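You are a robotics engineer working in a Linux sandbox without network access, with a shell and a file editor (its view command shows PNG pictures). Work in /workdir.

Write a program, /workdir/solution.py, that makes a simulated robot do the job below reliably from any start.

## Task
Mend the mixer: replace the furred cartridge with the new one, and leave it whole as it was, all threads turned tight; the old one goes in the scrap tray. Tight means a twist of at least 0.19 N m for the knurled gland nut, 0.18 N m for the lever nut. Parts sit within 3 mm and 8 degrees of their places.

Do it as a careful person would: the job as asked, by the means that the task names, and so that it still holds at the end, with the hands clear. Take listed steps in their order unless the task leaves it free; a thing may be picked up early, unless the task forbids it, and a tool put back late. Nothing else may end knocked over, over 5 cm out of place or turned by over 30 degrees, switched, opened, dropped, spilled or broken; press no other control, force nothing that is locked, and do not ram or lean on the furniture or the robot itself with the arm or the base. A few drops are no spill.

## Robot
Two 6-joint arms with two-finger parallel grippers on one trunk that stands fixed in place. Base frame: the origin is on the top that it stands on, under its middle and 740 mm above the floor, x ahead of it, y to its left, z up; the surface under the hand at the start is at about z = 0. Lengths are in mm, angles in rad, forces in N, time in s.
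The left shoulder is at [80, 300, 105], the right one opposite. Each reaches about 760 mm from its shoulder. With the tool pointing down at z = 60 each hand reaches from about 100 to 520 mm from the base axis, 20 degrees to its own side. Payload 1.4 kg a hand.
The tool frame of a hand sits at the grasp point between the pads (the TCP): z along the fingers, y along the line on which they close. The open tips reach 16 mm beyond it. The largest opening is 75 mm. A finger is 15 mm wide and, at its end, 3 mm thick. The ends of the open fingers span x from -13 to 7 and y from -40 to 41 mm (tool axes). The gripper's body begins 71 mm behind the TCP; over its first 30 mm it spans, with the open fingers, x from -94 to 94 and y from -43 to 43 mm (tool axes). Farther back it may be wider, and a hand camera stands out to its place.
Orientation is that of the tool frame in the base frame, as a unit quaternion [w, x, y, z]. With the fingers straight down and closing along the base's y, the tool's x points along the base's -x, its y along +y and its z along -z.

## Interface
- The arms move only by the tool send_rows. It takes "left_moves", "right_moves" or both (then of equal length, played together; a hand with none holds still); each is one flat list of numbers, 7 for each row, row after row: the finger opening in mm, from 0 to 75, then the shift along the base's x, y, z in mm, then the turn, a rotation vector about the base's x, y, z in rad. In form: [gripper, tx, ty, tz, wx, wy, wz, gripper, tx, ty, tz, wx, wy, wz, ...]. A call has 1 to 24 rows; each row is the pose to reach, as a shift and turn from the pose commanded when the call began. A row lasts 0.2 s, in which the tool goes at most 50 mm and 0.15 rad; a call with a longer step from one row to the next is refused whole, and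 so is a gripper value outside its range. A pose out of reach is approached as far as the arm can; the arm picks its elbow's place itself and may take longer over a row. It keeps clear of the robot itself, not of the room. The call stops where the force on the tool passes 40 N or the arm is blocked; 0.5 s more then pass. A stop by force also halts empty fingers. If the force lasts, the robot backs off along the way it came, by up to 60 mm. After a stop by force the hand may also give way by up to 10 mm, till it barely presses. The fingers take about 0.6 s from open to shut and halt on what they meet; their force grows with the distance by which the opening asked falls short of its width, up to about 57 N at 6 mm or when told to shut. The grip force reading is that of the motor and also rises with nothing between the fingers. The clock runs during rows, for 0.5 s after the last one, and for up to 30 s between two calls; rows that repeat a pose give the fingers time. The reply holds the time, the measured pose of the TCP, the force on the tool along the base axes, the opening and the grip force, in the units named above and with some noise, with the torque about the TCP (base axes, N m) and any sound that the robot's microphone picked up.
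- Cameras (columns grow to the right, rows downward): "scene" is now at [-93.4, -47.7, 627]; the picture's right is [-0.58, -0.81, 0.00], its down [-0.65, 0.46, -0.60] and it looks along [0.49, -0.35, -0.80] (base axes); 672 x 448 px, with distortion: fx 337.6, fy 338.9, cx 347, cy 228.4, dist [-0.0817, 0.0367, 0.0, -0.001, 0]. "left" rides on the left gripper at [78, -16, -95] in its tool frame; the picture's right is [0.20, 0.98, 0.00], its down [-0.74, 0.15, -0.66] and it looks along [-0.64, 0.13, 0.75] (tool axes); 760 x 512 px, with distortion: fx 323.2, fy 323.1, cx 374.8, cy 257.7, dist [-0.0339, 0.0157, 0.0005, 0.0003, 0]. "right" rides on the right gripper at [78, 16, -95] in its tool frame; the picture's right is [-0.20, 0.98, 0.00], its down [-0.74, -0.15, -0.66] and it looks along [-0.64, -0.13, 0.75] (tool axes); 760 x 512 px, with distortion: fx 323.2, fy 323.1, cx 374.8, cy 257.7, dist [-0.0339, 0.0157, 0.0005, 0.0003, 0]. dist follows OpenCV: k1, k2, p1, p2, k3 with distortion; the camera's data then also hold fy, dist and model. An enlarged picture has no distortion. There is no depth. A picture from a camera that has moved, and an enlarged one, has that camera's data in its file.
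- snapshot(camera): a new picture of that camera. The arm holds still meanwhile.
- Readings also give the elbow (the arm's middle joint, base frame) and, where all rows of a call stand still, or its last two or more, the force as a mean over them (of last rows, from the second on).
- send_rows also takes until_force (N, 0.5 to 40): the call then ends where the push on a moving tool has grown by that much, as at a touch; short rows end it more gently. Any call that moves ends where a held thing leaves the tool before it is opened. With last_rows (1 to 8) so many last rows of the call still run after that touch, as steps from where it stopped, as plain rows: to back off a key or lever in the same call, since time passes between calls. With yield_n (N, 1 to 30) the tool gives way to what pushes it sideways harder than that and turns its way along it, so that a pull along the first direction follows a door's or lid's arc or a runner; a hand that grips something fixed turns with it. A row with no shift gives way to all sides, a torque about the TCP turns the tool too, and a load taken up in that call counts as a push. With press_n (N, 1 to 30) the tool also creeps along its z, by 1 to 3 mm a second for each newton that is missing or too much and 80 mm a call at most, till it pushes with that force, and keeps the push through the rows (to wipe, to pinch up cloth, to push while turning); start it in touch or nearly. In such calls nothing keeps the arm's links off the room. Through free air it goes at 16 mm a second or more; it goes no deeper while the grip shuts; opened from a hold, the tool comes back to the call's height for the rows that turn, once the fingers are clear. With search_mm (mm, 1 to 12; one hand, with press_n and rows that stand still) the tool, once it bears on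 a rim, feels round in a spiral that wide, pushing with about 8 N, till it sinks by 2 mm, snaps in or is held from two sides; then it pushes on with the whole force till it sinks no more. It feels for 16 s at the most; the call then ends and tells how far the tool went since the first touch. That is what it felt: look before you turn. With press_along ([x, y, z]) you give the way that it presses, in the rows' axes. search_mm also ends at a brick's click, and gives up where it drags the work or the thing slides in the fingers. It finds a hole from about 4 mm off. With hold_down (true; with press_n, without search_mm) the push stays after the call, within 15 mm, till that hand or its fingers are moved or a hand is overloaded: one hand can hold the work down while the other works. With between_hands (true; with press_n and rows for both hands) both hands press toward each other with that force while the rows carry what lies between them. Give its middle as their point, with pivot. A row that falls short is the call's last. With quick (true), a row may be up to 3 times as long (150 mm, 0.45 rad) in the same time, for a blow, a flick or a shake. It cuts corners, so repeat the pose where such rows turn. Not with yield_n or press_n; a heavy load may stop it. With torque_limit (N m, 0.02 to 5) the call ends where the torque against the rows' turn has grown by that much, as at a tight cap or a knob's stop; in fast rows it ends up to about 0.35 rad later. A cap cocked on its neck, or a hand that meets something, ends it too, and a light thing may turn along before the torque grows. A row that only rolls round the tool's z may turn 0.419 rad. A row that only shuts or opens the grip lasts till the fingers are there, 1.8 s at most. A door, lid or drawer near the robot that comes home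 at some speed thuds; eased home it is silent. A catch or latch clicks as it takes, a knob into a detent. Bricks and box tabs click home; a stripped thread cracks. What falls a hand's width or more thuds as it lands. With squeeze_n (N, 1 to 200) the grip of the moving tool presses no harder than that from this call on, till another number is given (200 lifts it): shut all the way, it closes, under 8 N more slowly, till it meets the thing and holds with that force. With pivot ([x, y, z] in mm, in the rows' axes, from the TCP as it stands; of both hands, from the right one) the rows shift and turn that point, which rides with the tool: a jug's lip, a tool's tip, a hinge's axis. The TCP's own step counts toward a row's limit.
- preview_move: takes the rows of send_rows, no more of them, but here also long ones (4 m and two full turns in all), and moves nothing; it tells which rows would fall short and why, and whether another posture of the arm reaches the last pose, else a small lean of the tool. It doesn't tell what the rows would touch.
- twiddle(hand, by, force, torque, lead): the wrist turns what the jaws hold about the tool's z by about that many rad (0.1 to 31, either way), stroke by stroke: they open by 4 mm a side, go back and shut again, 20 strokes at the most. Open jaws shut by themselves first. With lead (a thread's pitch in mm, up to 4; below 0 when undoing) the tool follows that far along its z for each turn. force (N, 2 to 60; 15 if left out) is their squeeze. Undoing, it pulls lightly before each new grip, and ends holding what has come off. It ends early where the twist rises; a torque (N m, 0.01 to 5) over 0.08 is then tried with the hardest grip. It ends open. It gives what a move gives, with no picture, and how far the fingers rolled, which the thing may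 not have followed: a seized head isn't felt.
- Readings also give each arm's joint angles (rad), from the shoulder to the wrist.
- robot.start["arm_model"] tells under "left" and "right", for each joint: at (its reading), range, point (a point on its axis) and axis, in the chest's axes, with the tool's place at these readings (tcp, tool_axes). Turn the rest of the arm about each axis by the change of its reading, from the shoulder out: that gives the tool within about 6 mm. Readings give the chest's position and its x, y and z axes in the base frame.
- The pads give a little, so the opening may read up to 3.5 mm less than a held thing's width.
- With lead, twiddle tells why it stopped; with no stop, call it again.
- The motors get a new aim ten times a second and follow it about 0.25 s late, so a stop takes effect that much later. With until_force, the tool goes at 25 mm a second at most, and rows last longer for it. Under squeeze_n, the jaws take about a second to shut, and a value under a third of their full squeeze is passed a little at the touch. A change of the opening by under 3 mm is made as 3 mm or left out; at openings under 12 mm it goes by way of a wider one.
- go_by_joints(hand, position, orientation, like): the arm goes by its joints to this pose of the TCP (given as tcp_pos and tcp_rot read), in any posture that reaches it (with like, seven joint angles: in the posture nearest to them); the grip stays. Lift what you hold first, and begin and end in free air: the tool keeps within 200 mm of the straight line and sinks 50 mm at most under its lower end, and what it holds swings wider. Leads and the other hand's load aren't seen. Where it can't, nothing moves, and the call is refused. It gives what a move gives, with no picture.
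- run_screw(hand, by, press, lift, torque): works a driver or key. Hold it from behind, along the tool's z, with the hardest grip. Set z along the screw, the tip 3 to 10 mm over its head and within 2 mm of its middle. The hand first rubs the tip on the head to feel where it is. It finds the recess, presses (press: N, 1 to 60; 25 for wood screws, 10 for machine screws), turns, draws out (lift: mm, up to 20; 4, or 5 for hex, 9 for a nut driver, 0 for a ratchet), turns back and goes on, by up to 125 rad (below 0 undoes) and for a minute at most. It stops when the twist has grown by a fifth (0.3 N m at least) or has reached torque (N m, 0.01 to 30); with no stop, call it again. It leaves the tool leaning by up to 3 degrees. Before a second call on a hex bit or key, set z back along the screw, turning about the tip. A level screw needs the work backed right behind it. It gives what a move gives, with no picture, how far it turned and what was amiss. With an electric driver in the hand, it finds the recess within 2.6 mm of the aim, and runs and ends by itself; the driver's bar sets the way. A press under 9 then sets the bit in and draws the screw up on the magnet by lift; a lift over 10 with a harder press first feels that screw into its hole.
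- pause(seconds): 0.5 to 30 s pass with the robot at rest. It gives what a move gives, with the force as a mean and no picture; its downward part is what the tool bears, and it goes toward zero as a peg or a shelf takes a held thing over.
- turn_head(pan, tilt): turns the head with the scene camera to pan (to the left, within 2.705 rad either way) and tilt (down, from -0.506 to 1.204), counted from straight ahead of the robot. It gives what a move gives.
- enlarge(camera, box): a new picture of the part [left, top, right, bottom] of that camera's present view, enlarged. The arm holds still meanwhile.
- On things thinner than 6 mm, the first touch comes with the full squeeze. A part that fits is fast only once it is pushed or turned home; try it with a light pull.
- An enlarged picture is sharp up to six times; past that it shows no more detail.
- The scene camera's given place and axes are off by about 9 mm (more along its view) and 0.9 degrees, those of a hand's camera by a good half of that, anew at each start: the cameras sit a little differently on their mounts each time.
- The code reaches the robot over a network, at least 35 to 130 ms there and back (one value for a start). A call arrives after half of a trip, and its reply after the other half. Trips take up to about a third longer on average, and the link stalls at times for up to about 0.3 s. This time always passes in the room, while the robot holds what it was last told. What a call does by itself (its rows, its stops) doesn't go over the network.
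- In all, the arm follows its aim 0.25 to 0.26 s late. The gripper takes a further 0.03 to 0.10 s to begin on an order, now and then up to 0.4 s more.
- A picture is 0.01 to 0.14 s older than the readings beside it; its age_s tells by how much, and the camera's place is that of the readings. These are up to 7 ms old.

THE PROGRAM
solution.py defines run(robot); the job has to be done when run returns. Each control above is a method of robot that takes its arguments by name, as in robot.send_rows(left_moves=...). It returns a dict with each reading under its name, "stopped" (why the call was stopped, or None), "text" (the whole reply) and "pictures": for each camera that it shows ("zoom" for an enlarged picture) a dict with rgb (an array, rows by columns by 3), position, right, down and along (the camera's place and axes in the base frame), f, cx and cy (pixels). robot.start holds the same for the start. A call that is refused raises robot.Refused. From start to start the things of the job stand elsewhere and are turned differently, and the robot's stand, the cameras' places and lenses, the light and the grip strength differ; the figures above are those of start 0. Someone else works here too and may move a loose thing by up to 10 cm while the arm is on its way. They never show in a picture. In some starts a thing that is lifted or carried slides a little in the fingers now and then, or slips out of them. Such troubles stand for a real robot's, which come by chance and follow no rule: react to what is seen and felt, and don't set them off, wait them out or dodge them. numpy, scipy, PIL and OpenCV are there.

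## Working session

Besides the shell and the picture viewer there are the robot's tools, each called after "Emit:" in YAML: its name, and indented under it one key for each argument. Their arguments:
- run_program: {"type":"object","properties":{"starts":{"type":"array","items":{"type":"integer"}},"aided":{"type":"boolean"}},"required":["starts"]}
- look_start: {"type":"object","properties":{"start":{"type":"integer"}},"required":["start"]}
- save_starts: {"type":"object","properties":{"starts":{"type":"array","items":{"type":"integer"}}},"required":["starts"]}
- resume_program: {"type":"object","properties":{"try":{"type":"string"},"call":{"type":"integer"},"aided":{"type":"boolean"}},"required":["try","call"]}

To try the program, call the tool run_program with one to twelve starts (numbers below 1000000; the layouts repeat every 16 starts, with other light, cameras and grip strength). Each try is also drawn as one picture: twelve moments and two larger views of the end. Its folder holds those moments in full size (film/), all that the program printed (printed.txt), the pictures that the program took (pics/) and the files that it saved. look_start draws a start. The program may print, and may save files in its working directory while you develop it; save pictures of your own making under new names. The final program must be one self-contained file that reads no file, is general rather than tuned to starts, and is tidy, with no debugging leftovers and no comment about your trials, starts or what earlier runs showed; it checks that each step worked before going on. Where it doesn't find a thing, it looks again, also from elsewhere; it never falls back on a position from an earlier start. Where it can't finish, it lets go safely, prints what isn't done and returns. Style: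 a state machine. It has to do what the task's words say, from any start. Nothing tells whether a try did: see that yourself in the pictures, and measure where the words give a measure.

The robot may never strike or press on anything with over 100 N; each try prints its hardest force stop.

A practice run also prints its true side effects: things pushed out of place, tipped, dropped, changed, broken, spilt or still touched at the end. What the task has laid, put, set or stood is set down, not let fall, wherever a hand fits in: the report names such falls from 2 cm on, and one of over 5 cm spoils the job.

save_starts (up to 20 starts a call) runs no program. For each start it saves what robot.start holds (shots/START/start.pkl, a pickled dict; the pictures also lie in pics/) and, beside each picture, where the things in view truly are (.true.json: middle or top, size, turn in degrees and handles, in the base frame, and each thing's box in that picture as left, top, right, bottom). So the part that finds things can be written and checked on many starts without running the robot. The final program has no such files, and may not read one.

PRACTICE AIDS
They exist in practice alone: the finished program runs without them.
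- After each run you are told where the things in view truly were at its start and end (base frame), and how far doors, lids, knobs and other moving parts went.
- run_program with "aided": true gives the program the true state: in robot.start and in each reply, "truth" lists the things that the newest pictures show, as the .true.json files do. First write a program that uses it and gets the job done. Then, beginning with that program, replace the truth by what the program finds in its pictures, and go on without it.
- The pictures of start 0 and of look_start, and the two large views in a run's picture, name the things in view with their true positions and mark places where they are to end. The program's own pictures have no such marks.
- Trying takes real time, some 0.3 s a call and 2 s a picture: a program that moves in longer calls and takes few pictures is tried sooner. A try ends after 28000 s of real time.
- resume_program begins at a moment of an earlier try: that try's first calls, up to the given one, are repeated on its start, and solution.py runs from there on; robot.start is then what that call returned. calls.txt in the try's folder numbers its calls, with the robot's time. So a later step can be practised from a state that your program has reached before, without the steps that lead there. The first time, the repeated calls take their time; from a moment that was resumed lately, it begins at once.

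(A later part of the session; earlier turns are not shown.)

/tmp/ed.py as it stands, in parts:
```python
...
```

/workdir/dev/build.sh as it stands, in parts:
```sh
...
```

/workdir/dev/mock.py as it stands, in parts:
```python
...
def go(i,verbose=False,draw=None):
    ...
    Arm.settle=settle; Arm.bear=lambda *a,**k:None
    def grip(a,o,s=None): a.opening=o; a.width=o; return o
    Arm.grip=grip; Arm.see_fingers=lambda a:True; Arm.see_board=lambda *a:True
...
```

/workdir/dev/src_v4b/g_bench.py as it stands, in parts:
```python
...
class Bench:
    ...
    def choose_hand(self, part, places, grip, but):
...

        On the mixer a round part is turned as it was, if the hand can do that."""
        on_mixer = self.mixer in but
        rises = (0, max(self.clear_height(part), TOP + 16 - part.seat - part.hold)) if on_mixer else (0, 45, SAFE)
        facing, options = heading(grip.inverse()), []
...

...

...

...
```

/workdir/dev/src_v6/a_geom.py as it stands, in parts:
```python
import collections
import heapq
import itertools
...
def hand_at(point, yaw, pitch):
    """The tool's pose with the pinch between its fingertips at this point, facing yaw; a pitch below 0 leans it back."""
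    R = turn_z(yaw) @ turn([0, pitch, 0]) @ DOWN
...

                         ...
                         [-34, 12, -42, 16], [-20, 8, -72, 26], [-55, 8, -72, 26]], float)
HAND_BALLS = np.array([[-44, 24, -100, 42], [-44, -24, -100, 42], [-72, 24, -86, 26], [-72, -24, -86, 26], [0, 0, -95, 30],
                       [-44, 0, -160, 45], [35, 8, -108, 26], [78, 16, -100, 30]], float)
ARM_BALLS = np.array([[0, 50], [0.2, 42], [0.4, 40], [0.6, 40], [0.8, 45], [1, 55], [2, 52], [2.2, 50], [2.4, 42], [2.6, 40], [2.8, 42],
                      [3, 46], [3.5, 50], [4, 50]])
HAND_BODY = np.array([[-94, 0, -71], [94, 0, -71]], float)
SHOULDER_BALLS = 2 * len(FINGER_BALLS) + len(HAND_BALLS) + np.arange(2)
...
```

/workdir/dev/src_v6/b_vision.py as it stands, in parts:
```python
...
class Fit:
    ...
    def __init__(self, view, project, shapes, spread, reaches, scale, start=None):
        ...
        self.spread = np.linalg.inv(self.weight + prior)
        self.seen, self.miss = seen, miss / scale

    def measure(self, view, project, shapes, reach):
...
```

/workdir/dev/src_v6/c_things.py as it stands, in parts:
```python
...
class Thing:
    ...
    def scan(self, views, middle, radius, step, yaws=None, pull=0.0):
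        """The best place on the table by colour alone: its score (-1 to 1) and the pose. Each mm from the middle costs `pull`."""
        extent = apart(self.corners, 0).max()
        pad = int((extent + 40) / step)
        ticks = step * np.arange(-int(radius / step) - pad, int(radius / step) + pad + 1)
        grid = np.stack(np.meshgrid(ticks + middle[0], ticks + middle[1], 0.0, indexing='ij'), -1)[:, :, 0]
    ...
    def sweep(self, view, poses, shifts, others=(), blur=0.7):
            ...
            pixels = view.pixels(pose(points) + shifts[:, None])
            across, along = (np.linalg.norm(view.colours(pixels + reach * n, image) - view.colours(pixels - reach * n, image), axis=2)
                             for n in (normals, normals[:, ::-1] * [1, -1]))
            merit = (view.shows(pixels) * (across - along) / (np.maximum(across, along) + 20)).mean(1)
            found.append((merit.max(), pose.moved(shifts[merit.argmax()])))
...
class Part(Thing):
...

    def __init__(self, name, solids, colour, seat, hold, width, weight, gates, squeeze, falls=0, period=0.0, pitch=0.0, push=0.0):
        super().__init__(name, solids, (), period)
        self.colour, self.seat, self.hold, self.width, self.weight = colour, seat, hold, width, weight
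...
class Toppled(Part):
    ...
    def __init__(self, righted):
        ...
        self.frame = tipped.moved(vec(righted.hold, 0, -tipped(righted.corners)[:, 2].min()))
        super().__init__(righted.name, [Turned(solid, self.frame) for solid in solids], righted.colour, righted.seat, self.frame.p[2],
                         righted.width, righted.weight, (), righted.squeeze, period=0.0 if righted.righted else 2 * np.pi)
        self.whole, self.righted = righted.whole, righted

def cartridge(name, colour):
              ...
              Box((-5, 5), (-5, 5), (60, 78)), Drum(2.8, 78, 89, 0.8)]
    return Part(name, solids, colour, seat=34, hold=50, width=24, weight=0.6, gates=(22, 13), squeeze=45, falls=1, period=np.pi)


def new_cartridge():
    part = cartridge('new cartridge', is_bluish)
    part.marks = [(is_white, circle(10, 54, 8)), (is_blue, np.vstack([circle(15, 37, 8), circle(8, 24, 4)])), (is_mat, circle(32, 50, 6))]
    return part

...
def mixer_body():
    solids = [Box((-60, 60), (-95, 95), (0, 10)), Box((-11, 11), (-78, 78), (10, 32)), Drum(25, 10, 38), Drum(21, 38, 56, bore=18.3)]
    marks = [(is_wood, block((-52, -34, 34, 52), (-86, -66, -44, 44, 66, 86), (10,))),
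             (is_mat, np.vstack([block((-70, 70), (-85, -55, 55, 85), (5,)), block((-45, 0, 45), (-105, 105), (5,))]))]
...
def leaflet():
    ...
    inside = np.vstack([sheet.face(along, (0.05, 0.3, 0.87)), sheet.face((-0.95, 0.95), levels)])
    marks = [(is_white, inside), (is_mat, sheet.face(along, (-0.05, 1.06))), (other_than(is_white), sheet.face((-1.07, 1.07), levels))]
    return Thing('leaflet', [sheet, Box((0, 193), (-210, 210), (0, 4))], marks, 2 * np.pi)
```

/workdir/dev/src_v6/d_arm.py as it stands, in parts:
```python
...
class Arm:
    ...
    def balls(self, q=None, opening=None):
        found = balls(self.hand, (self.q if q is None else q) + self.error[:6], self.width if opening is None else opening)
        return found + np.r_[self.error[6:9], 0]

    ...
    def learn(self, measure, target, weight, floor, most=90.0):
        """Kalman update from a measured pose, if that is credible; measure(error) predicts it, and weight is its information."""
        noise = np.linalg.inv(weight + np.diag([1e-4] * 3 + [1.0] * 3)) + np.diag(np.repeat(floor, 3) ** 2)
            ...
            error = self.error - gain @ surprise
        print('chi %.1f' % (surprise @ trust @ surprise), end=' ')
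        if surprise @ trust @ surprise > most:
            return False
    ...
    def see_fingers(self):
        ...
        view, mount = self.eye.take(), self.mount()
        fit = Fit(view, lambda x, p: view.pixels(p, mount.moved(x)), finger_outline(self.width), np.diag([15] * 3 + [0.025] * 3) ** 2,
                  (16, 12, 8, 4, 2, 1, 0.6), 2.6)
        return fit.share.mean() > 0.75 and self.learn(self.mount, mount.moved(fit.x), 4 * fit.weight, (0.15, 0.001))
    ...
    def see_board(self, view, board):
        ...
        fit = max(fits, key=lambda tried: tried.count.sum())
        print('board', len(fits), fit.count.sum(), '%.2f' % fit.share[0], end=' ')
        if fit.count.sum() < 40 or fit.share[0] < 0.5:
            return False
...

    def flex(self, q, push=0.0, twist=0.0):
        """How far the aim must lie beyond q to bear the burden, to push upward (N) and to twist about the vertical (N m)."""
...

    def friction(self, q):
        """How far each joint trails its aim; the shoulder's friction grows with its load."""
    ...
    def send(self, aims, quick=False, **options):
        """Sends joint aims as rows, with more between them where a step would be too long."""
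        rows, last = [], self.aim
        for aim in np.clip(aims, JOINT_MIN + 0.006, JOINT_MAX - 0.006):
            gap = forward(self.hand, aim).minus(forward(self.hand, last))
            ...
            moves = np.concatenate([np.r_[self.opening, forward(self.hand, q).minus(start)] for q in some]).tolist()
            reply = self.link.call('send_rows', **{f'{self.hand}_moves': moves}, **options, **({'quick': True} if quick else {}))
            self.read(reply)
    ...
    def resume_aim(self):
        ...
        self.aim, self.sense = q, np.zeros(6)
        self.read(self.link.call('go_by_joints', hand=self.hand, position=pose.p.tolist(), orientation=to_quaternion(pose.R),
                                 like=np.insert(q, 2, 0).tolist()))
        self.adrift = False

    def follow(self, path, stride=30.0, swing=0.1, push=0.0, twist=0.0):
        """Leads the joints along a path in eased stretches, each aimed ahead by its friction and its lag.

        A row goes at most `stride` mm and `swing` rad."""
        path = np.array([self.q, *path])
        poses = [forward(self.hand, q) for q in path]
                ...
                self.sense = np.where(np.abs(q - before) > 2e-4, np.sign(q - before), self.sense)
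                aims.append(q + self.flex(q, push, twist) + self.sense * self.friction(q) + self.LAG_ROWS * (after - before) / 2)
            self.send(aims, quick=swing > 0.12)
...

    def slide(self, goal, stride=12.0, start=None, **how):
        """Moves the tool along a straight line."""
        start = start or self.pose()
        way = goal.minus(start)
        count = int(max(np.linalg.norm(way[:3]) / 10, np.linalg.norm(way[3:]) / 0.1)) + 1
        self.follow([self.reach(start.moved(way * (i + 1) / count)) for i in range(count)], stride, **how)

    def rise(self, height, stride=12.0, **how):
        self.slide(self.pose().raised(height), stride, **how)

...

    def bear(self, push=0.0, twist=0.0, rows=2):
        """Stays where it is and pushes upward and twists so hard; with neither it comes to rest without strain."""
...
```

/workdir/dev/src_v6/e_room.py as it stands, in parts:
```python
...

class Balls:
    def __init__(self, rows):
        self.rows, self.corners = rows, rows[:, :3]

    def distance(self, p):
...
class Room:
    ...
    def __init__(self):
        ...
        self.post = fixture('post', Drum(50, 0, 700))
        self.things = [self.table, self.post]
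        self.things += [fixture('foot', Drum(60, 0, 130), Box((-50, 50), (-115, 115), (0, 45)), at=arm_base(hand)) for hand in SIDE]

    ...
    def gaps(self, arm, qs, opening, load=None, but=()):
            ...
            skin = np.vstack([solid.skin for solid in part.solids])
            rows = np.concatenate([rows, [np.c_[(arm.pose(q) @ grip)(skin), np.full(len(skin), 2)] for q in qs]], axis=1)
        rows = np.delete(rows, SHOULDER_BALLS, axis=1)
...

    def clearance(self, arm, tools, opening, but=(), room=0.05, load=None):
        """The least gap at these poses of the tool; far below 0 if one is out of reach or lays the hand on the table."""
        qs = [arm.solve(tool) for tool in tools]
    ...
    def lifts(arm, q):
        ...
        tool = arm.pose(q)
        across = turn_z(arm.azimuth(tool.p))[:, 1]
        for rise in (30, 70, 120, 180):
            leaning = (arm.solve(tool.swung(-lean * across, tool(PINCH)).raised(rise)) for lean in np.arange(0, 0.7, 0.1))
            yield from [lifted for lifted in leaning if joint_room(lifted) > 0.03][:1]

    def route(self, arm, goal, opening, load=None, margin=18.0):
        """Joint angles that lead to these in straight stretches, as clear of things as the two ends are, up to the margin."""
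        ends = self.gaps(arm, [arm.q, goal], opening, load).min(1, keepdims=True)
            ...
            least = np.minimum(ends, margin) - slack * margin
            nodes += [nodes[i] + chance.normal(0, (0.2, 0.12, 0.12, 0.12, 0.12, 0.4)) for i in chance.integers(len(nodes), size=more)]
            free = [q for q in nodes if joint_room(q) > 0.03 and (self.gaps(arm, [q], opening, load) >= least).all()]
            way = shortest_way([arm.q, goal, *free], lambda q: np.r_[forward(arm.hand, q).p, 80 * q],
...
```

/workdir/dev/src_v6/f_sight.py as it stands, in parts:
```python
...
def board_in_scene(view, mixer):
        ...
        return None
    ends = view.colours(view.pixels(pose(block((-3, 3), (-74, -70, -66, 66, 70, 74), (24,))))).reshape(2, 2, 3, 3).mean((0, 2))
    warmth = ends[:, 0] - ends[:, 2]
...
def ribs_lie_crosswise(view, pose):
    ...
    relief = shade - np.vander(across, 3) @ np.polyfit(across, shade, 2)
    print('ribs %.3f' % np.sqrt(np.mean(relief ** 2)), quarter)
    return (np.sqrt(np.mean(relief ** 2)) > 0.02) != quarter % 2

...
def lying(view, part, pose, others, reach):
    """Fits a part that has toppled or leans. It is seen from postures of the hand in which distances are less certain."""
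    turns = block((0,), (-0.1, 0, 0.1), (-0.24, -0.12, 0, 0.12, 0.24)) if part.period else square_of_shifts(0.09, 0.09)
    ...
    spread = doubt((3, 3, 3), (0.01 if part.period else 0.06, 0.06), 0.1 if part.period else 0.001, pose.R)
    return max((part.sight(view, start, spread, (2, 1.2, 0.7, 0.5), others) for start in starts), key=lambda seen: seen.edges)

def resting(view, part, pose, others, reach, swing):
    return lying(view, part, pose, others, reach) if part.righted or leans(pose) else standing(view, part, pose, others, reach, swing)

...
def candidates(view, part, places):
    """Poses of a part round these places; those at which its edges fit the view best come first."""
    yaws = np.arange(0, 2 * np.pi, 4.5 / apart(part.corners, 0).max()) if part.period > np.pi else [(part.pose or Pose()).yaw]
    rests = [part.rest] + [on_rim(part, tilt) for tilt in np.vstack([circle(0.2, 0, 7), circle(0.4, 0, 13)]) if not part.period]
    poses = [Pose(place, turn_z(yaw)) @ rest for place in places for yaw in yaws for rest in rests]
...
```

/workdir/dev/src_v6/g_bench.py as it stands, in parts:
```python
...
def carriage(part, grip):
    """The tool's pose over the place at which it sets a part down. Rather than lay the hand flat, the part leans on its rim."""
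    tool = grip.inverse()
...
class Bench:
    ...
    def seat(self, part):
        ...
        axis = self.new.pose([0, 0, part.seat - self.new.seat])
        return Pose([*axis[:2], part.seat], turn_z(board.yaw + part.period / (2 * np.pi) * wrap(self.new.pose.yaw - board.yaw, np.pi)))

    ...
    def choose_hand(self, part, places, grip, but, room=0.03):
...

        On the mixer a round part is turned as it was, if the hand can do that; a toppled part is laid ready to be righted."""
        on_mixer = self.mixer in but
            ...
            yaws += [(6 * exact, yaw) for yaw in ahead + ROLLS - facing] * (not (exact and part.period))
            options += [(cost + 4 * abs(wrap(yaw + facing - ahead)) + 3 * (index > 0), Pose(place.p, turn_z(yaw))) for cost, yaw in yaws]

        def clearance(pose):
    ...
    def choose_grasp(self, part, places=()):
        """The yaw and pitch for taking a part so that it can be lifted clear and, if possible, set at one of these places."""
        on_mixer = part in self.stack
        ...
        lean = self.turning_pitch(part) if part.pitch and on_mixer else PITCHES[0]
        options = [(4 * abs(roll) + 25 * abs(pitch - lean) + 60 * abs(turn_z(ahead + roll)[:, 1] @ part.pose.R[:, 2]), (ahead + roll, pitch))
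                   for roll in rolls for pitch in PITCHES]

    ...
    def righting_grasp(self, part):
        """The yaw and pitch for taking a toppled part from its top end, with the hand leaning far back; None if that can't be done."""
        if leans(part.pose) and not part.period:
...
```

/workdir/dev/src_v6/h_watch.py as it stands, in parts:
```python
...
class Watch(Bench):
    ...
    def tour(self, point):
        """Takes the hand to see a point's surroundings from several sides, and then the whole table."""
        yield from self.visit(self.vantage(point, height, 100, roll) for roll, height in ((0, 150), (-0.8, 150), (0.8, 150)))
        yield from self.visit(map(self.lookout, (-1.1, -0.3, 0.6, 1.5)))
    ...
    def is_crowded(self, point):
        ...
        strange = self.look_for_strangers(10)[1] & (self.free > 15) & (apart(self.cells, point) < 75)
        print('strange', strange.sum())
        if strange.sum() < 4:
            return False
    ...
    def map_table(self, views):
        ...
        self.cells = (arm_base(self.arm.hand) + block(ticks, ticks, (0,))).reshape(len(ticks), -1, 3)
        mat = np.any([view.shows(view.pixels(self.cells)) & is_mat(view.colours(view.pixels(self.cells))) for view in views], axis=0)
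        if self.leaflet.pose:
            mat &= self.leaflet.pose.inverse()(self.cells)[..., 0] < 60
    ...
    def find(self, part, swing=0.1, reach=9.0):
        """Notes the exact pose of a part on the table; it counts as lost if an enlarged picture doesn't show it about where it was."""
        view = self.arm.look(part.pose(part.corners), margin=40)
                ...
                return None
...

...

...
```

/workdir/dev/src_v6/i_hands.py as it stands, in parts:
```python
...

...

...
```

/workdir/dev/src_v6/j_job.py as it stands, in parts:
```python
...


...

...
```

```bash
cd /workdir && cat > /tmp/tidy.py <<'EOF'
exec(open('/tmp/ed.py').read())
# ---- a
sub(A,'import collections\n','''"""Replaces the cartridge of a mixer.

One arm does the job while the other is folded away. The motors' readings are too rough for the fits, so the arm
keeps learning where its hand truly is from the mixer's board, as its camera shows it. Things are found by their
colours, and placed exactly by fitting their outlines to the pictures. The state machine, Job, takes the parts off
from the top down and stands them on the mat, puts the furred cartridge in the tray, and builds the mixer up again.

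Lengths are in mm, angles in rad and forces in N.
"""
import collections
''')
sub(A,'''    """The tool's pose with the pinch between its fingertips at this point, facing yaw; a pitch below 0 leans it back."""''',
'''    """The tool's pose with its fingertips' pinch at this point, facing yaw; a pitch below 0 leans it back."""''')
between(A,'HAND_BALLS =','HAND_BODY','''HAND_BALLS = np.array([[-44, 24, -100, 42], [-44, -24, -100, 42], [-72, 24, -86, 26], [-72, -24, -86, 26],
                       [0, 0, -95, 30], [-44, 0, -160, 45], [35, 8, -108, 26], [78, 16, -100, 30]], float)
ARM_BALLS = np.array([[0, 50], [0.2, 42], [0.4, 40], [0.6, 40], [0.8, 45], [1, 55], [2, 52], [2.2, 50], [2.4, 42],
                      [2.6, 40], [2.8, 42], [3, 46], [3.5, 50], [4, 50]])
''')
# ---- b
sub(B,'''        self.seen, self.miss = seen, miss / scale
''','')
# ---- c
sub(C,'''        """The best place on the table by colour alone: its score (-1 to 1) and the pose. Each mm from the middle costs `pull`."""''',
'''        """The best place on the table by colour alone: its score (-1 to 1) and the pose.

        Each mm from the middle costs `pull`.
        """''')
sub(C,'''            across, along = (np.linalg.norm(view.colours(pixels + reach * n, image) - view.colours(pixels - reach * n, image), axis=2)
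                             for n in (normals, normals[:, ::-1] * [1, -1]))
''','''            changes = (view.colours(pixels + reach * n, image) - view.colours(pixels - reach * n, image)
                       for n in (normals, normals[:, ::-1] * [1, -1]))
            across, along = (np.linalg.norm(change, axis=2) for change in changes)
''')
sub(C,'''    def __init__(self, name, solids, colour, seat, hold, width, weight, gates, squeeze, falls=0, period=0.0, pitch=0.0, push=0.0):''',
'''    def __init__(self, name, solids, colour, seat, hold, width, weight, gates, squeeze,
                 falls=0, period=0.0, pitch=0.0, push=0.0):''')
sub(C,'''        super().__init__(righted.name, [Turned(solid, self.frame) for solid in solids], righted.colour, righted.seat, self.frame.p[2],
                         righted.width, righted.weight, (), righted.squeeze, period=0.0 if righted.righted else 2 * np.pi)''',
'''        super().__init__(righted.name, [Turned(solid, self.frame) for solid in solids], righted.colour, righted.seat,
                         self.frame.p[2], righted.width, righted.weight, (), righted.squeeze,
                         period=0.0 if righted.righted else 2 * np.pi)''')
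sub(C,'''    return Part(name, solids, colour, seat=34, hold=50, width=24, weight=0.6, gates=(22, 13), squeeze=45, falls=1, period=np.pi)''',
'''    return Part(name, solids, colour,
                seat=34, hold=50, width=24, weight=0.6, gates=(22, 13), squeeze=45, falls=1, period=np.pi)''')
sub(C,'''    part.marks = [(is_white, circle(10, 54, 8)), (is_blue, np.vstack([circle(15, 37, 8), circle(8, 24, 4)])), (is_mat, circle(32, 50, 6))]''',
'''    part.marks = [(is_white, circle(10, 54, 8)), (is_blue, np.vstack([circle(15, 37, 8), circle(8, 24, 4)])),
                  (is_mat, circle(32, 50, 6))]''')
sub(C,'''    solids = [Box((-60, 60), (-95, 95), (0, 10)), Box((-11, 11), (-78, 78), (10, 32)), Drum(25, 10, 38), Drum(21, 38, 56, bore=18.3)]''',
'''    solids = [Box((-60, 60), (-95, 95), (0, 10)), Box((-11, 11), (-78, 78), (10, 32)),
              Drum(25, 10, 38), Drum(21, 38, 56, bore=18.3)]''')
sub(C,'''    marks = [(is_white, inside), (is_mat, sheet.face(along, (-0.05, 1.06))), (other_than(is_white), sheet.face((-1.07, 1.07), levels))]''',
'''    marks = [(is_white, inside), (is_mat, sheet.face(along, (-0.05, 1.06))),
             (other_than(is_white), sheet.face((-1.07, 1.07), levels))]''')
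# ---- d
sub(Dd,'''        found = balls(self.hand, (self.q if q is None else q) + self.error[:6], self.width if opening is None else opening)
        return found + np.r_[self.error[6:9], 0]''','''        q, opening = self.q if q is None else q, self.width if opening is None else opening
        return balls(self.hand, q + self.error[:6], opening) + np.r_[self.error[6:9], 0]''')
sub(Dd,'''        """Kalman update from a measured pose, if that is credible; measure(error) predicts it, and weight is its information."""''',
'''        """Kalman update from a measured pose, if credible; measure(error) predicts it, weight is its information."""''')
sub(Dd,'''        print('chi %.1f' % (surprise @ trust @ surprise), end=' ')
''','')
sub(Dd,'''        print('board', len(fits), fit.count.sum(), '%.2f' % fit.share[0], end=' ')
''','')
sub(Dd,'''        fit = Fit(view, lambda x, p: view.pixels(p, mount.moved(x)), finger_outline(self.width), np.diag([15] * 3 + [0.025] * 3) ** 2,
                  (16, 12, 8, 4, 2, 1, 0.6), 2.6)''','''        fit = Fit(view, lambda x, p: view.pixels(p, mount.moved(x)), finger_outline(self.width),
                  np.diag([15] * 3 + [0.025] * 3) ** 2, (16, 12, 8, 4, 2, 1, 0.6), 2.6)''')
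between(Dd,'    def flex(','    def friction(','''    def flex(self, q, push=0.0):
        """How far the aim must lie beyond q to bear the burden and to push upward so hard."""
        if not (push or self.burden):
            return np.zeros(6)
        return self.slope(q)[2] * (push + self.burden) / 1000 / self.STIFFNESS

''')
sub(Dd,'''        rows, last = [], self.aim
''','''        rows, last, options = [], self.aim, {**options, 'quick': True} if quick else options
''')
sub(Dd,'''**{f'{self.hand}_moves': moves}, **options, **({'quick': True} if quick else {}))''','''**{f'{self.hand}_moves': moves}, **options)''')
sub(Dd,'''        self.read(self.link.call('go_by_joints', hand=self.hand, position=pose.p.tolist(), orientation=to_quaternion(pose.R),
                                 like=np.insert(q, 2, 0).tolist()))''','''        self.read(self.link.call('go_by_joints', hand=self.hand, position=pose.p.tolist(),
                                 orientation=to_quaternion(pose.R), like=np.insert(q, 2, 0).tolist()))''')
sub(Dd,'swing=0.1, push=0.0, twist=0.0):','swing=0.1, push=0.0):')
sub(Dd,'''                aims.append(q + self.flex(q, push, twist) + self.sense * self.friction(q) + self.LAG_ROWS * (after - before) / 2)''',
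'''                ahead = self.sense * self.friction(q) + self.LAG_ROWS * (after - before) / 2
                aims.append(q + self.flex(q, push) + ahead)''')
sub(Dd,'''        A row goes at most `stride` mm and `swing` rad."""''','''        A row goes at most `stride` mm and `swing` rad.
        """''')
between(Dd,'    def bear(','    def grip(','''    def relax(self, rows=2):
        """Comes to rest where it is, without strain."""
        self.sense = np.zeros(6)
        self.send([self.q + self.flex(self.q)] * rows)

''')
sub(Dd,'''    def slide(self, goal, stride=12.0, start=None, **how):
        """Moves the tool along a straight line."""
        start = start or self.pose()
''','''    def slide(self, goal, stride=12.0, push=0.0):
        """Moves the tool along a straight line."""
        start = self.pose()
''')
sub(Dd,'for i in range(count)], stride, **how)','for i in range(count)], stride, push=push)')
sub(Dd,'''    def rise(self, height, stride=12.0, **how):
        self.slide(self.pose().raised(height), stride, **how)''','''    def rise(self, height, stride=12.0):
        self.slide(self.pose().raised(height), stride)''')
# ---- e
sub(E,'''        self.things = [self.table, self.post]
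        self.things += [fixture('foot', Drum(60, 0, 130), Box((-50, 50), (-115, 115), (0, 45)), at=arm_base(hand)) for hand in SIDE]''',
'''        foot = Drum(60, 0, 130), Box((-50, 50), (-115, 115), (0, 45))
        self.things = [self.table, self.post, *(fixture('foot', *foot, at=arm_base(hand)) for hand in SIDE)]''')
sub(E,'''            rows = np.concatenate([rows, [np.c_[(arm.pose(q) @ grip)(skin), np.full(len(skin), 2)] for q in qs]], axis=1)''',
'''            carried = [np.c_[(arm.pose(q) @ grip)(skin), np.full(len(skin), 2)] for q in qs]
            rows = np.concatenate([rows, carried], axis=1)''')
sub(E,'''    def clearance(self, arm, tools, opening, but=(), room=0.05, load=None):
        """The least gap at these poses of the tool; far below 0 if one is out of reach or lays the hand on the table."""''',
'''    def clearance(self, arm, tools, opening, but=(), room=0.05, load=None):
        """The least gap at these poses of the tool; far below 0 if one is out of reach or lays the hand flat."""''')
sub(E,'''        across = turn_z(arm.azimuth(tool.p))[:, 1]
        for rise in (30, 70, 120, 180):
            leaning = (arm.solve(tool.swung(-lean * across, tool(PINCH)).raised(rise)) for lean in np.arange(0, 0.7, 0.1))
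            yield from [lifted for lifted in leaning if joint_room(lifted) > 0.03][:1]''','''        across = turn_z(arm.azimuth(tool.p))[:, 1]
        leaning = [tool.swung(-lean * across, tool(PINCH)) for lean in np.arange(0, 0.7, 0.1)]
        for rise in (30, 70, 120, 180):
            lifted = (arm.solve(pose.raised(rise)) for pose in leaning)
            yield from [angles for angles in lifted if joint_room(angles) > 0.03][:1]''')
sub(E,'''        """Joint angles that lead to these in straight stretches, as clear of things as the two ends are, up to the margin."""''',
'''        """Joint angles that lead to these in straight stretches, as clear of things as the ends, up to the margin."""''')
sub(E,'''            nodes += [nodes[i] + chance.normal(0, (0.2, 0.12, 0.12, 0.12, 0.12, 0.4)) for i in chance.integers(len(nodes), size=more)]''',
'''            nodes += [nodes[i] + chance.normal(0, (0.2, 0.12, 0.12, 0.12, 0.12, 0.4))
                      for i in chance.integers(len(nodes), size=more)]''')
sub(E,'''class Balls:
''','''class Balls:
    """A solid made of balls (x, y, z, radius)."""

''')
# ---- f
sub(F,'''    ends = view.colours(view.pixels(pose(block((-3, 3), (-74, -70, -66, 66, 70, 74), (24,))))).reshape(2, 2, 3, 3).mean((0, 2))''',
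'''    caps = block((-3, 3), (-74, -70, -66, 66, 70, 74), (24,))
    ends = view.colours(view.pixels(pose(caps))).reshape(2, 2, 3, 3).mean((0, 2))''')
sub(F,'''    print('ribs %.3f' % np.sqrt(np.mean(relief ** 2)), quarter)
''','')
sub(F,'''    """Fits a part that has toppled or leans. It is seen from postures of the hand in which distances are less certain."""''',
'''    """Fits a part that has toppled or leans; its distance from the camera is in doubt, too."""''')
sub(F,'''    return max((part.sight(view, start, spread, (2, 1.2, 0.7, 0.5), others) for start in starts), key=lambda seen: seen.edges)''',
'''    seen = [part.sight(view, start, spread, (2, 1.2, 0.7, 0.5), others) for start in starts]
    return max(seen, key=lambda sighting: sighting.edges)''')
sub(F,'''    return lying(view, part, pose, others, reach) if part.righted or leans(pose) else standing(view, part, pose, others, reach, swing)''',
'''    if part.righted or leans(pose):
        return lying(view, part, pose, others, reach)
    return standing(view, part, pose, others, reach, swing)''')
sub(F,'''    yaws = np.arange(0, 2 * np.pi, 4.5 / apart(part.corners, 0).max()) if part.period > np.pi else [(part.pose or Pose()).yaw]
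    rests = [part.rest] + [on_rim(part, tilt) for tilt in np.vstack([circle(0.2, 0, 7), circle(0.4, 0, 13)]) if not part.period]''',
'''    all_round = np.arange(0, 2 * np.pi, 4.5 / apart(part.corners, 0).max())
    yaws = all_round if part.period > np.pi else [(part.pose or Pose()).yaw]
    tilts = [] if part.period else np.vstack([circle(0.2, 0, 7), circle(0.4, 0, 13)])
    rests = [part.rest, *(on_rim(part, tilt) for tilt in tilts)]''')
# ---- g
sub(G,'''    """The tool's pose over the place at which it sets a part down. Rather than lay the hand flat, the part leans on its rim."""''',
'''    """The tool's pose over the place where it sets a part down. Rather than lay the hand flat, the part leans."""''')
sub(G,'''        return Pose([*axis[:2], part.seat], turn_z(board.yaw + part.period / (2 * np.pi) * wrap(self.new.pose.yaw - board.yaw, np.pi)))''',
'''        twist = part.period / (2 * np.pi) * wrap(self.new.pose.yaw - board.yaw, np.pi)
        return Pose([*axis[:2], part.seat], turn_z(board.yaw + twist))''')
sub(G,'''        On the mixer a round part is turned as it was, if the hand can do that; a toppled part is laid ready to be righted."""''',
'''        On the mixer a round part is turned as it was, if the hand can do that.
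        A toppled part is laid ready to be righted.
        """''')
sub(G,'''            options += [(cost + 4 * abs(wrap(yaw + facing - ahead)) + 3 * (index > 0), Pose(place.p, turn_z(yaw))) for cost, yaw in yaws]''',
'''            options += [(cost + 4 * abs(wrap(yaw + facing - ahead)) + 3 * (index > 0), Pose(place.p, turn_z(yaw)))
                        for cost, yaw in yaws]''')
sub(G,'''        """The yaw and pitch for taking a part so that it can be lifted clear and, if possible, set at one of these places."""''',
'''        """The yaw and pitch for taking a part, to lift it clear and, if possible, to set it at one of these places."""''')
sub(G,'''        options = [(4 * abs(roll) + 25 * abs(pitch - lean) + 60 * abs(turn_z(ahead + roll)[:, 1] @ part.pose.R[:, 2]), (ahead + roll, pitch))
                   for roll in rolls for pitch in PITCHES]''','''        skews = [abs(turn_z(ahead + roll)[:, 1] @ part.pose.R[:, 2]) for roll in rolls]
        options = [(4 * abs(roll) + 25 * abs(pitch - lean) + 60 * skew, (ahead + roll, pitch))
                   for roll, skew in zip(rolls, skews) for pitch in PITCHES]''')
sub(G,'''        """The yaw and pitch for taking a toppled part from its top end, with the hand leaning far back; None if that can't be done."""''',
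'''        """The yaw and pitch for taking a toppled part from its top end, leaning far back; None if there are none."""''')
# ---- h
sub(H,'''        yield from self.visit(self.vantage(point, height, 100, roll) for roll, height in ((0, 150), (-0.8, 150), (0.8, 150)))''',
'''        yield from self.visit(self.vantage(point, 150, 100, roll) for roll in (0, -0.8, 0.8))''')
sub(H,'''        print('strange', strange.sum())
''','')
sub(H,'''        mat = np.any([view.shows(view.pixels(self.cells)) & is_mat(view.colours(view.pixels(self.cells))) for view in views], axis=0)
''','''        mat = np.zeros(self.cells.shape[:2], bool)
        for view in views:
            pixels = view.pixels(self.cells)
            mat |= view.shows(pixels) & is_mat(view.colours(pixels))
''')
sub(H,'''        """Notes the exact pose of a part on the table; it counts as lost if an enlarged picture doesn't show it about where it was."""''',
'''        """Notes the exact pose of a part on the table; it is lost if the picture doesn't show it near its last one."""''')
sub(H,'''        """Whether a part at this point would be out of the hand camera's view, or behind something, with the tool here."""''',
'''        """Whether a part at this point is out of the hand camera's view, or behind something, with the tool here."""''')
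sub(H,'''        gap = min(thing.distance(np.linspace(middle, camera.p, 30)).min() for thing in self.room.standing(part.whole.postures))''',
'''        sight = np.linspace(middle, camera.p, 30)
        gap = min(thing.distance(sight).min() for thing in self.room.standing(part.whole.postures))''')
sub(H,'''        """The posture and the pose of a part near this point, as judged from these stands of the hand; None if it isn't there."""''',
'''        """The posture and the pose of a part near this point, as seen from these stands; None if it isn't there."""''')
between(H,"            print('examine'","            core =",'')
sub(H,'''            in_the_clear = view.shows(view.pixels(core)).mean() > 0.7 and all(other.distance(core).min() > -2 for other in others)
            if not (in_the_clear and best.is_borne_out(view, seen)):''','''            shown = view.shows(view.pixels(core)).mean() > 0.7
            clashes = any(other.distance(core).min() <= -2 for other in others)
            if clashes or not (shown and best.is_borne_out(view, seen)):''')
sub(H,'''        """Points at which a part may be: under its last one, and then wherever something strange on the table looks like it."""''',
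'''        """Points at which a part may be: under its last one, and then wherever something strange looks like it."""''')
sub(H,'''            tiles = [self.floor_under(tile) for tile in last + square_of_shifts(600, 40) if (apart(strange, tile) < 45).sum() > 2]
            poses = [pose for posture in part.postures for pose in distinct(candidates(view, posture, tiles), same_place)[:2]]''',
'''            tiles = [self.floor_under(tile) for tile in last + square_of_shifts(600, 40)
                     if (apart(strange, tile) < 45).sum() > 2]
            poses = [pose for posture in part.postures
                     for pose in distinct(candidates(view, posture, tiles), same_place)[:2]]''')
sub(H,'''                print('on mixer', '%.2f' % seen.edges, seen.pose.minus(seat))
''','')
sub(H,'''        print('tray %.2f' % score, pose.p - self.tray.pose.p)
''','')
between(H,"        print('filled","        return (view.shows(pixels) & ~is_red",'')
sub(H,'''        leans = [seat.swung(lean, seat(UP * part.hold)) for lean in square_of_shifts(0.3, 0.1)]''','''        tilted = [seat.swung(lean, seat(UP * part.hold)) for lean in square_of_shifts(0.3, 0.1)]''')
sub(H,'part.sweep(view, leans, shifts, others)[:3]','part.sweep(view, tilted, shifts, others)[:3]')
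sub(H,'''        leans = [pose.swung(axes[:, 1] * lean''','''        tilted = [pose.swung(axes[:, 1] * lean''')
sub(H,'part.sweep(view, leans, block(','part.sweep(view, tilted, block(')
# ---- i
sub(I,'''        across = arm.pose().R[:, 1]
        self.grip = arm.pose().inverse() @ part.pose.moved(across * (across @ (arm.pinch() - part.pose(UP * part.hold))))''',
'''        across, miss = arm.pose().R[:, 1], arm.pinch() - part.pose(UP * part.hold)
        self.grip = arm.pose().inverse() @ part.pose.moved(across * (across @ miss))''')
sub(I,'''        poses = [nut.pose.moved(vec(0, 0, max(lead * nut.pitch * angle / (2 * np.pi), nut.seat - nut.pose.p[2]), 0, 0, angle))
                 for angle in angles]''','''        rises = np.maximum(lead * nut.pitch * angles / (2 * np.pi), nut.seat - nut.pose.p[2])
        poses = [nut.pose.moved(vec(0, 0, rise, 0, 0, angle)) for rise, angle in zip(rises, angles)]''')
between(I,"            print('gate'","            if arm.pose().p[2] < tool.p[2] + gate - 2",'')
between(I,"            print('press'","            if arm.pose().p[2] < tool.p[2] + 1.0",'')
sub(I,'self.arm.bear(rows=1)','self.arm.relax(rows=1)')
sub(I,'        arm.bear()\n','        arm.relax()\n')
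# ---- j
sub(J,'''            self.leaflet.pose = sharpen(view, self.leaflet.pose, Solid(self.leaflet.solids[0].corners, PAPER_EDGE, 6.0), 35)''',
'''            sheet = Solid(self.leaflet.solids[0].corners, PAPER_EDGE, 6.0)
            self.leaflet.pose = sharpen(view, self.leaflet.pose, sheet, 35)''')
sub(J,'''            return min(self.room.clearance(idle, [tool], 75), 60) + 0.3 * min(np.linalg.norm(tool.p - self.mixer.pose.p), 420)''',
'''            away = np.linalg.norm(tool.p - self.mixer.pose.p)
            return min(self.room.clearance(idle, [tool], 75), 60) + 0.3 * min(away, 420)''')
sub(J,'''        tool = max((hand_at(arm_base(idle.hand) + turn_z(yaw) @ vec(215, 0, 200), yaw, -0.25) for yaw in yaws), key=merit)
        idle.follow(self.room.route(idle, idle.reach(tool), 75, margin=55.0))''','''        tools = [hand_at(arm_base(idle.hand) + turn_z(yaw) @ vec(215, 0, 200), yaw, -0.25) for yaw in yaws]
        idle.follow(self.room.route(idle, idle.reach(max(tools, key=merit)), 75, margin=55.0))''')
sub(J,'''        close, far = [], []
''','''        close, far = [], []
        sought = (self.tray, 0.4, 4.0, None), (self.new, 0.2, 3.0, [0]), (self.bottle, 0.3, 5.0, None)
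''')
sub(J,'''            for thing, least, step, yaws in (self.tray, 0.4, 4.0, None), (self.new, 0.2, 3.0, [0]), (self.bottle, 0.3, 5.0, None):''',
'''            for thing, least, step, yaws in sought:''')
sub(J,'''        """Unscrews a nut in strokes, of which the last ends where the hand can rise; a light pull tells if it is free."""''',
'''        """Unscrews a nut in strokes, the last ending where the hand can rise; a light pull tells if it is free."""''')
between(J,"            print('%.2f:%.2f:%.1f'","            if twist < 0.1",'')
between(J,"        print('seat'","        if seen.edges > 0.5",'')
sub(J,'''        """Takes up a toppled part, to set it down turned by a quarter; if the hand cannot lean to it, it is laid elsewhere first."""''',
'''        """Takes up a toppled part, to set it down turned by a quarter, or elsewhere if the hand cannot lean to it."""''')
sub(J,'        arm.bear()\n','        arm.relax()\n')
sub(J,'''            except Trouble as trouble:
                print(f'{state.__name__}: {trouble}')''','''            except FAILURES as trouble:
                print(f'{state.__name__}: {trouble}')''')
sub(J,'''            except Trouble as trouble:
                print(f'give_up: {trouble}')''','''            except FAILURES as trouble:
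                print(f'give_up: {trouble}')''')
sub(J,'''MOST_TROUBLES = 20
''','''MOST_TROUBLES = 20
FAILURES = Trouble, ValueError, cv2.error     # the last two come of a picture to which nothing can be fitted
''')
EOF
python3 /tmp/tidy.py && awk 'length>120{print FILENAME":"FNR": "$0}' src/*.py; grep -n "print(" src/*.py; grep -n "twist=\|\.bear(\|start=\|\.seen\b\|\.miss\b" src/*.py; cat dev/mock.py | head -60
```

```text
src/j_job.py:28:                print(f'{state.__name__}: {trouble}')
src/j_job.py:286:        print('The mixer is mended.')
src/j_job.py:344:                print(f'give_up: {trouble}')
src/j_job.py:349:        print('Not done:', '; '.join(left) or 'the hand is not known to be clear')
src/b_vision.py:214:    def __init__(self, view, project, shapes, spread, reaches, scale, start=None):
src/d_arm.py:163:        def fitted(shapes, reaches, start=None):
import sys; sys.path.insert(0,'dev')
import S
from S import *
import json,traceback,builtins
from builtins import print
def go(i,verbose=False,draw=None):
    st=pickle.load(open('shots/%d/start.pkl'%i,'rb')); tr={}
    for c in ('left','right','scene'): tr.update({t['name']:t for t in json.load(open('shots/%d/pics/000_%s.true.json'%(i,c)))['things'] if 'centre' in t})
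    class R:
        start=st; Refused=KeyError
        def snapshot(s,camera): return {'pictures':{camera:st['pictures'][camera]}}
        def enlarge(s,camera,box): return {'pictures':{'zoom':st['pictures'][camera]}}
    j=Job(R()); log=[]; out=[]
    def follow(a,path,*x,**k): a.q=path[-1]; a.width=a.opening if not j.held else j.held.width; log.append(len(path))
    Arm.follow=follow
    def settle(a,g,*x,**k): a.q=a.reach(g)
    Arm.settle=settle; Arm.bear=lambda *a,**k:None
    def grip(a,o,s=None): a.opening=o; a.width=o; return o
    Arm.grip=grip; Arm.see_fingers=lambda a:True; Arm.see_board=lambda *a:True
    Job.see_board=lambda *a:True; Job.check_hold=lambda s:True; Job.check_seat=lambda s:s.chore_done(); Job.see_tray=lambda s:True; Job.is_crowded=lambda *a:False; Job.tray_is_filled=lambda s:s.find_tray(); S.standing=lambda v,t,p,*a:Sighting(p,0); Job.find=lambda *a,**k:True; Job.search=lambda *a:True; Job.find_on_mixer=lambda *a:False; Job.tray_is_filled=lambda s:s.find_tray() and (s.chores and True)
    def close_on(s,part):
        s.arm.width=part.width; s.arm.opening=0; s.grip=s.arm.pose().inverse()@part.pose
        t=s.arm.pose(); y=heading(t); d='%s(%.1f %.1f)'%(part.name[:3],wrap(y-s.arm.azimuth(t.p)),-np.arcsin(t.R[:2,2]@turn_z(y)[:2,0]))
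        if sys._getframe(1).f_code.co_name!='regrip': out.append(d)
    Job.close_on=close_on
    def tighten(s):
        n=s.stack[-1]; n.tight=True; m,p=s.choose_grasp(n); s.let_go(n); s.swing(n,m,p); s.let_go(n); s.back_off(n); return s.decide
    Job.tighten=tighten
    def tp(n): t=tr[n]; return Pose(t['centre'][:2]+[0],turn_z(np.radians(t['yaw']+90)))
    survey=SURVEY
    S.sharpen=(lambda f:lambda v,p,sh,r:p if r>20 else f(v,p,sh,r))(SHARPEN)
    def spot(s,views,thing,*a,**k):
        n={'bottle':'body wash bottle'}.get(thing.name,thing.name)
        if thing is s.leaflet: thing.pose=tp(n)@Pose([-96.5,0,0])
        elif n in tr: thing.pose=tp(n)
        return True
    Job.spot=spot
    def sv(s):
        r=survey(s); cells=s.cells
        ok=np.min([t.distance(cells+8*UP) for t in s.room.standing([s.room.table])],0)
        ok=np.minimum(ok,np.maximum(60-s.leaflet.pose.inverse()(cells)[...,0],0)); ok=np.minimum(ok,(cells@s.mixer.pose.R[:,0])+(150 if abs(s.mixer.pose.yaw)>.4 else 120))
        for h in SIDE: ok=np.minimum(ok,Box((-40,40),(-104,104),(-9,9)).distance(cells-arm_base(h)))
        s.free=ok; return r
    Job.survey=sv
    done=set(); rng=np.random.default_rng(i+TOPPLE*100)
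    def sd(s,place):
        part=s.held; SD(s,place); out.append('->(%d,%d)'%tuple(place.p[:2]))
        if TOPPLE and len(part.postures)>1 and part.whole is part and part not in done and part is not s.old:
            done.add(part); f=part.postures[rng.integers(1,len(part.postures))]
            for _ in range(100):
                P=Pose(part.pose.p+rng.normal(0,35,3)*[1,1,0],turn_z(rng.uniform(0,7)))
                if min(t.distance(P(f.corners)).min() for t in s.room.standing([part,s.room.table]))>5: break
            f.put_at(P); out.append('\n   TOPPLE%d r%d'%(part.postures.index(f),apart(P.p,arm_base(s.arm.hand))))
    Job.set_down=sd
    def arc(s,*a):
        r=ARC(s,*a)
        if sys._getframe(1).f_code.co_name=='undo': out.append('arc%.1f'%(r[1]-r[0]))
        return r
    Job.arc=arc
    S.print=lambda *a,**k:None
```

```bash
cd /workdir && sed -i 's/Arm.bear=/Arm.relax=/' dev/mock.py && dev/build.sh dev/w.py && cat src/*.py > solution.py && cat > dev/lint.py <<'EOF'
import ast,sys,builtins,symtable,re,collections
src=open(sys.argv[1]).read(); tree=ast.parse(src)
top=symtable.symtable(src,'s','exec')
defined={s.get_name() for s in top.get_symbols() if s.is_assigned() or s.is_imported() or s.is_namespace()}
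def walk(t):
    for s in t.get_symbols():
        n=s.get_name()
        if s.is_global() and s.is_referenced() and n not in defined and not hasattr(builtins,n): print('undefined',n,t.get_name())
        if t.get_type()=='function' or str(t.get_type()).endswith('FUNCTION') or str(t.get_type())=='function':
            if s.is_local() and not s.is_referenced() and n not in('_','self','.0') and not any(n in [x.get_name() for x in c.get_symbols()] for c in t.get_children()): print('unused local',n,t.get_name())
    for c in t.get_children(): walk(c)
walk(top)
words=collections.Counter(re.findall(r'[A-Za-z_][A-Za-z_0-9]*',src))
for n in ast.walk(tree):
    if isinstance(n,(ast.FunctionDef,ast.ClassDef)) and words[n.name]<2 and not n.name.startswith('__'): print('unused def',n.name)
for n in defined:
    if words[n]<2: print('unused global',n)
st={n.attr for n in ast.walk(tree) if isinstance(n,ast.Attribute) and isinstance(n.ctx,ast.Store)}
ld={n.attr for n in ast.walk(tree) if isinstance(n,ast.Attribute) and isinstance(n.ctx,ast.Load)}
print('stored never read',st-ld)
fn={n.name for n in ast.walk(tree) if isinstance(n,ast.FunctionDef)}
print('read never stored',sorted(a for a in ld-st-fn-defined if not hasattr(__import__('numpy'),a) and not hasattr(__import__('numpy').ndarray,a) and not hasattr(__import__('cv2'),a)))
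EOF
python3 dev/lint.py solution.py; time python3 dev/mock.py 0 1 2 3 4 13 2>&1 | cut -c1-330
```

```text
unused local step jacobian
unused local a lambda
unused local b lambda
unused local ys block
unused local zs block
unused local up wires
unused local eye wires
unused local eye wires
unused local up wires
unused local up face
unused local local distance
unused local gap outline
unused local share scan
unused local reply read
unused local start send
unused local along follow
unused local but standing
unused local arm gaps
unused local opening gaps
unused local grip gaps
unused local skin gaps
unused local across lifts
unused local place shortest_way
unused local spread standing
unused local reach lying
unused local spread lying
unused local yaws candidates
unused local rests candidates
unused local part near
unused local point near
unused local radius near
unused local middle tray_places
unused local index choose_hand
unused local pose clearance
unused local lean choose_grasp
unused local yaw is_free
unused local tool clues
unused local view clues
unused local tiles clues
unused local pitch swing
stored never read set()
read never stored ['FRICTION', 'LAG_ROWS', 'PLAY', 'PULSE_NOISE', 'Refused', 'STIFFNESS', 'cycle', 'default_rng', 'edges', 'get', 'heappop', 'heappush', 'integers', 'inv', 'islice', 'join', 'namedtuple', 'normal', 'pinv', 'pop', 'product', 'svd']
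0 right 3.2s lev(0.0 -0.2) arc3.6 ->(384,-120) lev(-0.8 -0.2) ->(151,91) chr(0.0 -0.2) ->(396,-192) red(0.0 -0.2) ->(372,-60) gla(0.0 -0.2) arc3.8 ->(252,84) whi(0.0 -0.2) ->(360,-432) fur(0.0 -0.2) ->(318,-307) new(0.4 -0.2) whi(-0.0 -0.2) gla(-0.0 -0.2) red(-1.4 -0.2) chr(-0.0 -0.2) lev(-0.0 -0.2) lev(0.2 -0.2)
1 left 4.5s lev(-0.0 -0.2) arc3.2 ->(240,96) lev(0.5 -0.2) ->(404,339) chr(-0.0 -0.2) ->(156,48) red(-0.0 -0.2) ->(360,276) gla(-0.0 -0.2) arc3.8 ->(432,276) whi(-0.0 -0.2) ->(264,144) fur(-0.0 -0.7) ->(348,-172) new(0.2 -0.2) whi(0.8 -0.2) gla(-1.0 -0.2) red(-1.2 -0.2) chr(-0.0 -0.2) lev(-0.0 -0.2) lev(-0.8 -0.1)
2 right 4.4s lev(-0.0 -0.3) arc2.2 ->(144,-36) lev(-0.4 -0.2) ->(249,-83) chr(-0.0 -0.3) ->(324,-24) red(0.0 -0.2) ->(192,-60) gla(-0.0 -0.3) arc3.6 ->(324,-264) whi(0.0 -0.2) ->(120,24) fur(0.0 -0.2) ->(403,-148) new(-0.2 -0.3) whi(-0.0 -0.2) gla(0.0 -0.3) red(-1.0 -0.2) chr(0.0 -0.3) lev(0.0 -0.3) lev(-0.0 -0.4)
3 right 3.1s lev(0.0 -0.2) arc3.6 ->(168,-60) lev(-0.6 -0.2) ->(190,91) chr(-0.0 -0.2) ->(264,36) red(0.0 -0.2) ->(408,-108) gla(0.0 -0.2) arc3.8 ->(180,-132) whi(0.0 -0.2) ->(396,-252) fur(0.0 -0.2) ->(376,-364) new(-0.0 -0.2) whi(0.4 -0.2) gla(-0.2 -0.2) red(-1.0 -0.2) chr(-0.0 -0.2) lev(-0.0 -0.2) lev(-0.0 -0.2)
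4 right 3.2s lev(-0.0 -0.2) arc3.4 ->(384,-108) lev(-0.5 -0.2) ->(255,52) chr(-0.0 -0.2) ->(336,-360) red(-0.0 -0.2) ->(144,-36) gla(-0.0 -0.2) arc4.0 ->(300,-24) whi(-0.0 -0.2) ->(156,60) fur(-0.0 -0.2) ->(230,-490) new(-0.0 -0.2) whi(-0.0 -0.2) gla(-0.0 -0.2) red(-0.0 -0.2) chr(-0.0 -0.2) lev(0.0 -0.2) lev(-0.4 -0.2)
13 right 3.4s lev(-0.0 -0.2) arc3.6 ->(312,-24) lev(-0.4 -0.2) ->(192,18) chr(-0.0 -0.2) ->(420,-156) red(-0.0 -0.2) ->(408,-252) gla(-0.0 -0.2) arc3.8 ->(252,-48) whi(-0.0 -0.2) ->(180,-120) fur(-0.0 -0.2) ->(280,-490) new(-0.0 -0.2) whi(0.2 -0.2) gla(-0.0 -0.2) red(0.2 -0.3) chr(-0.4 -0.2) lev(0.0 -0.2) lev(-0.0 -0.2)
real	0m22.270s
user	0m22.107s
sys	0m0.353s
```

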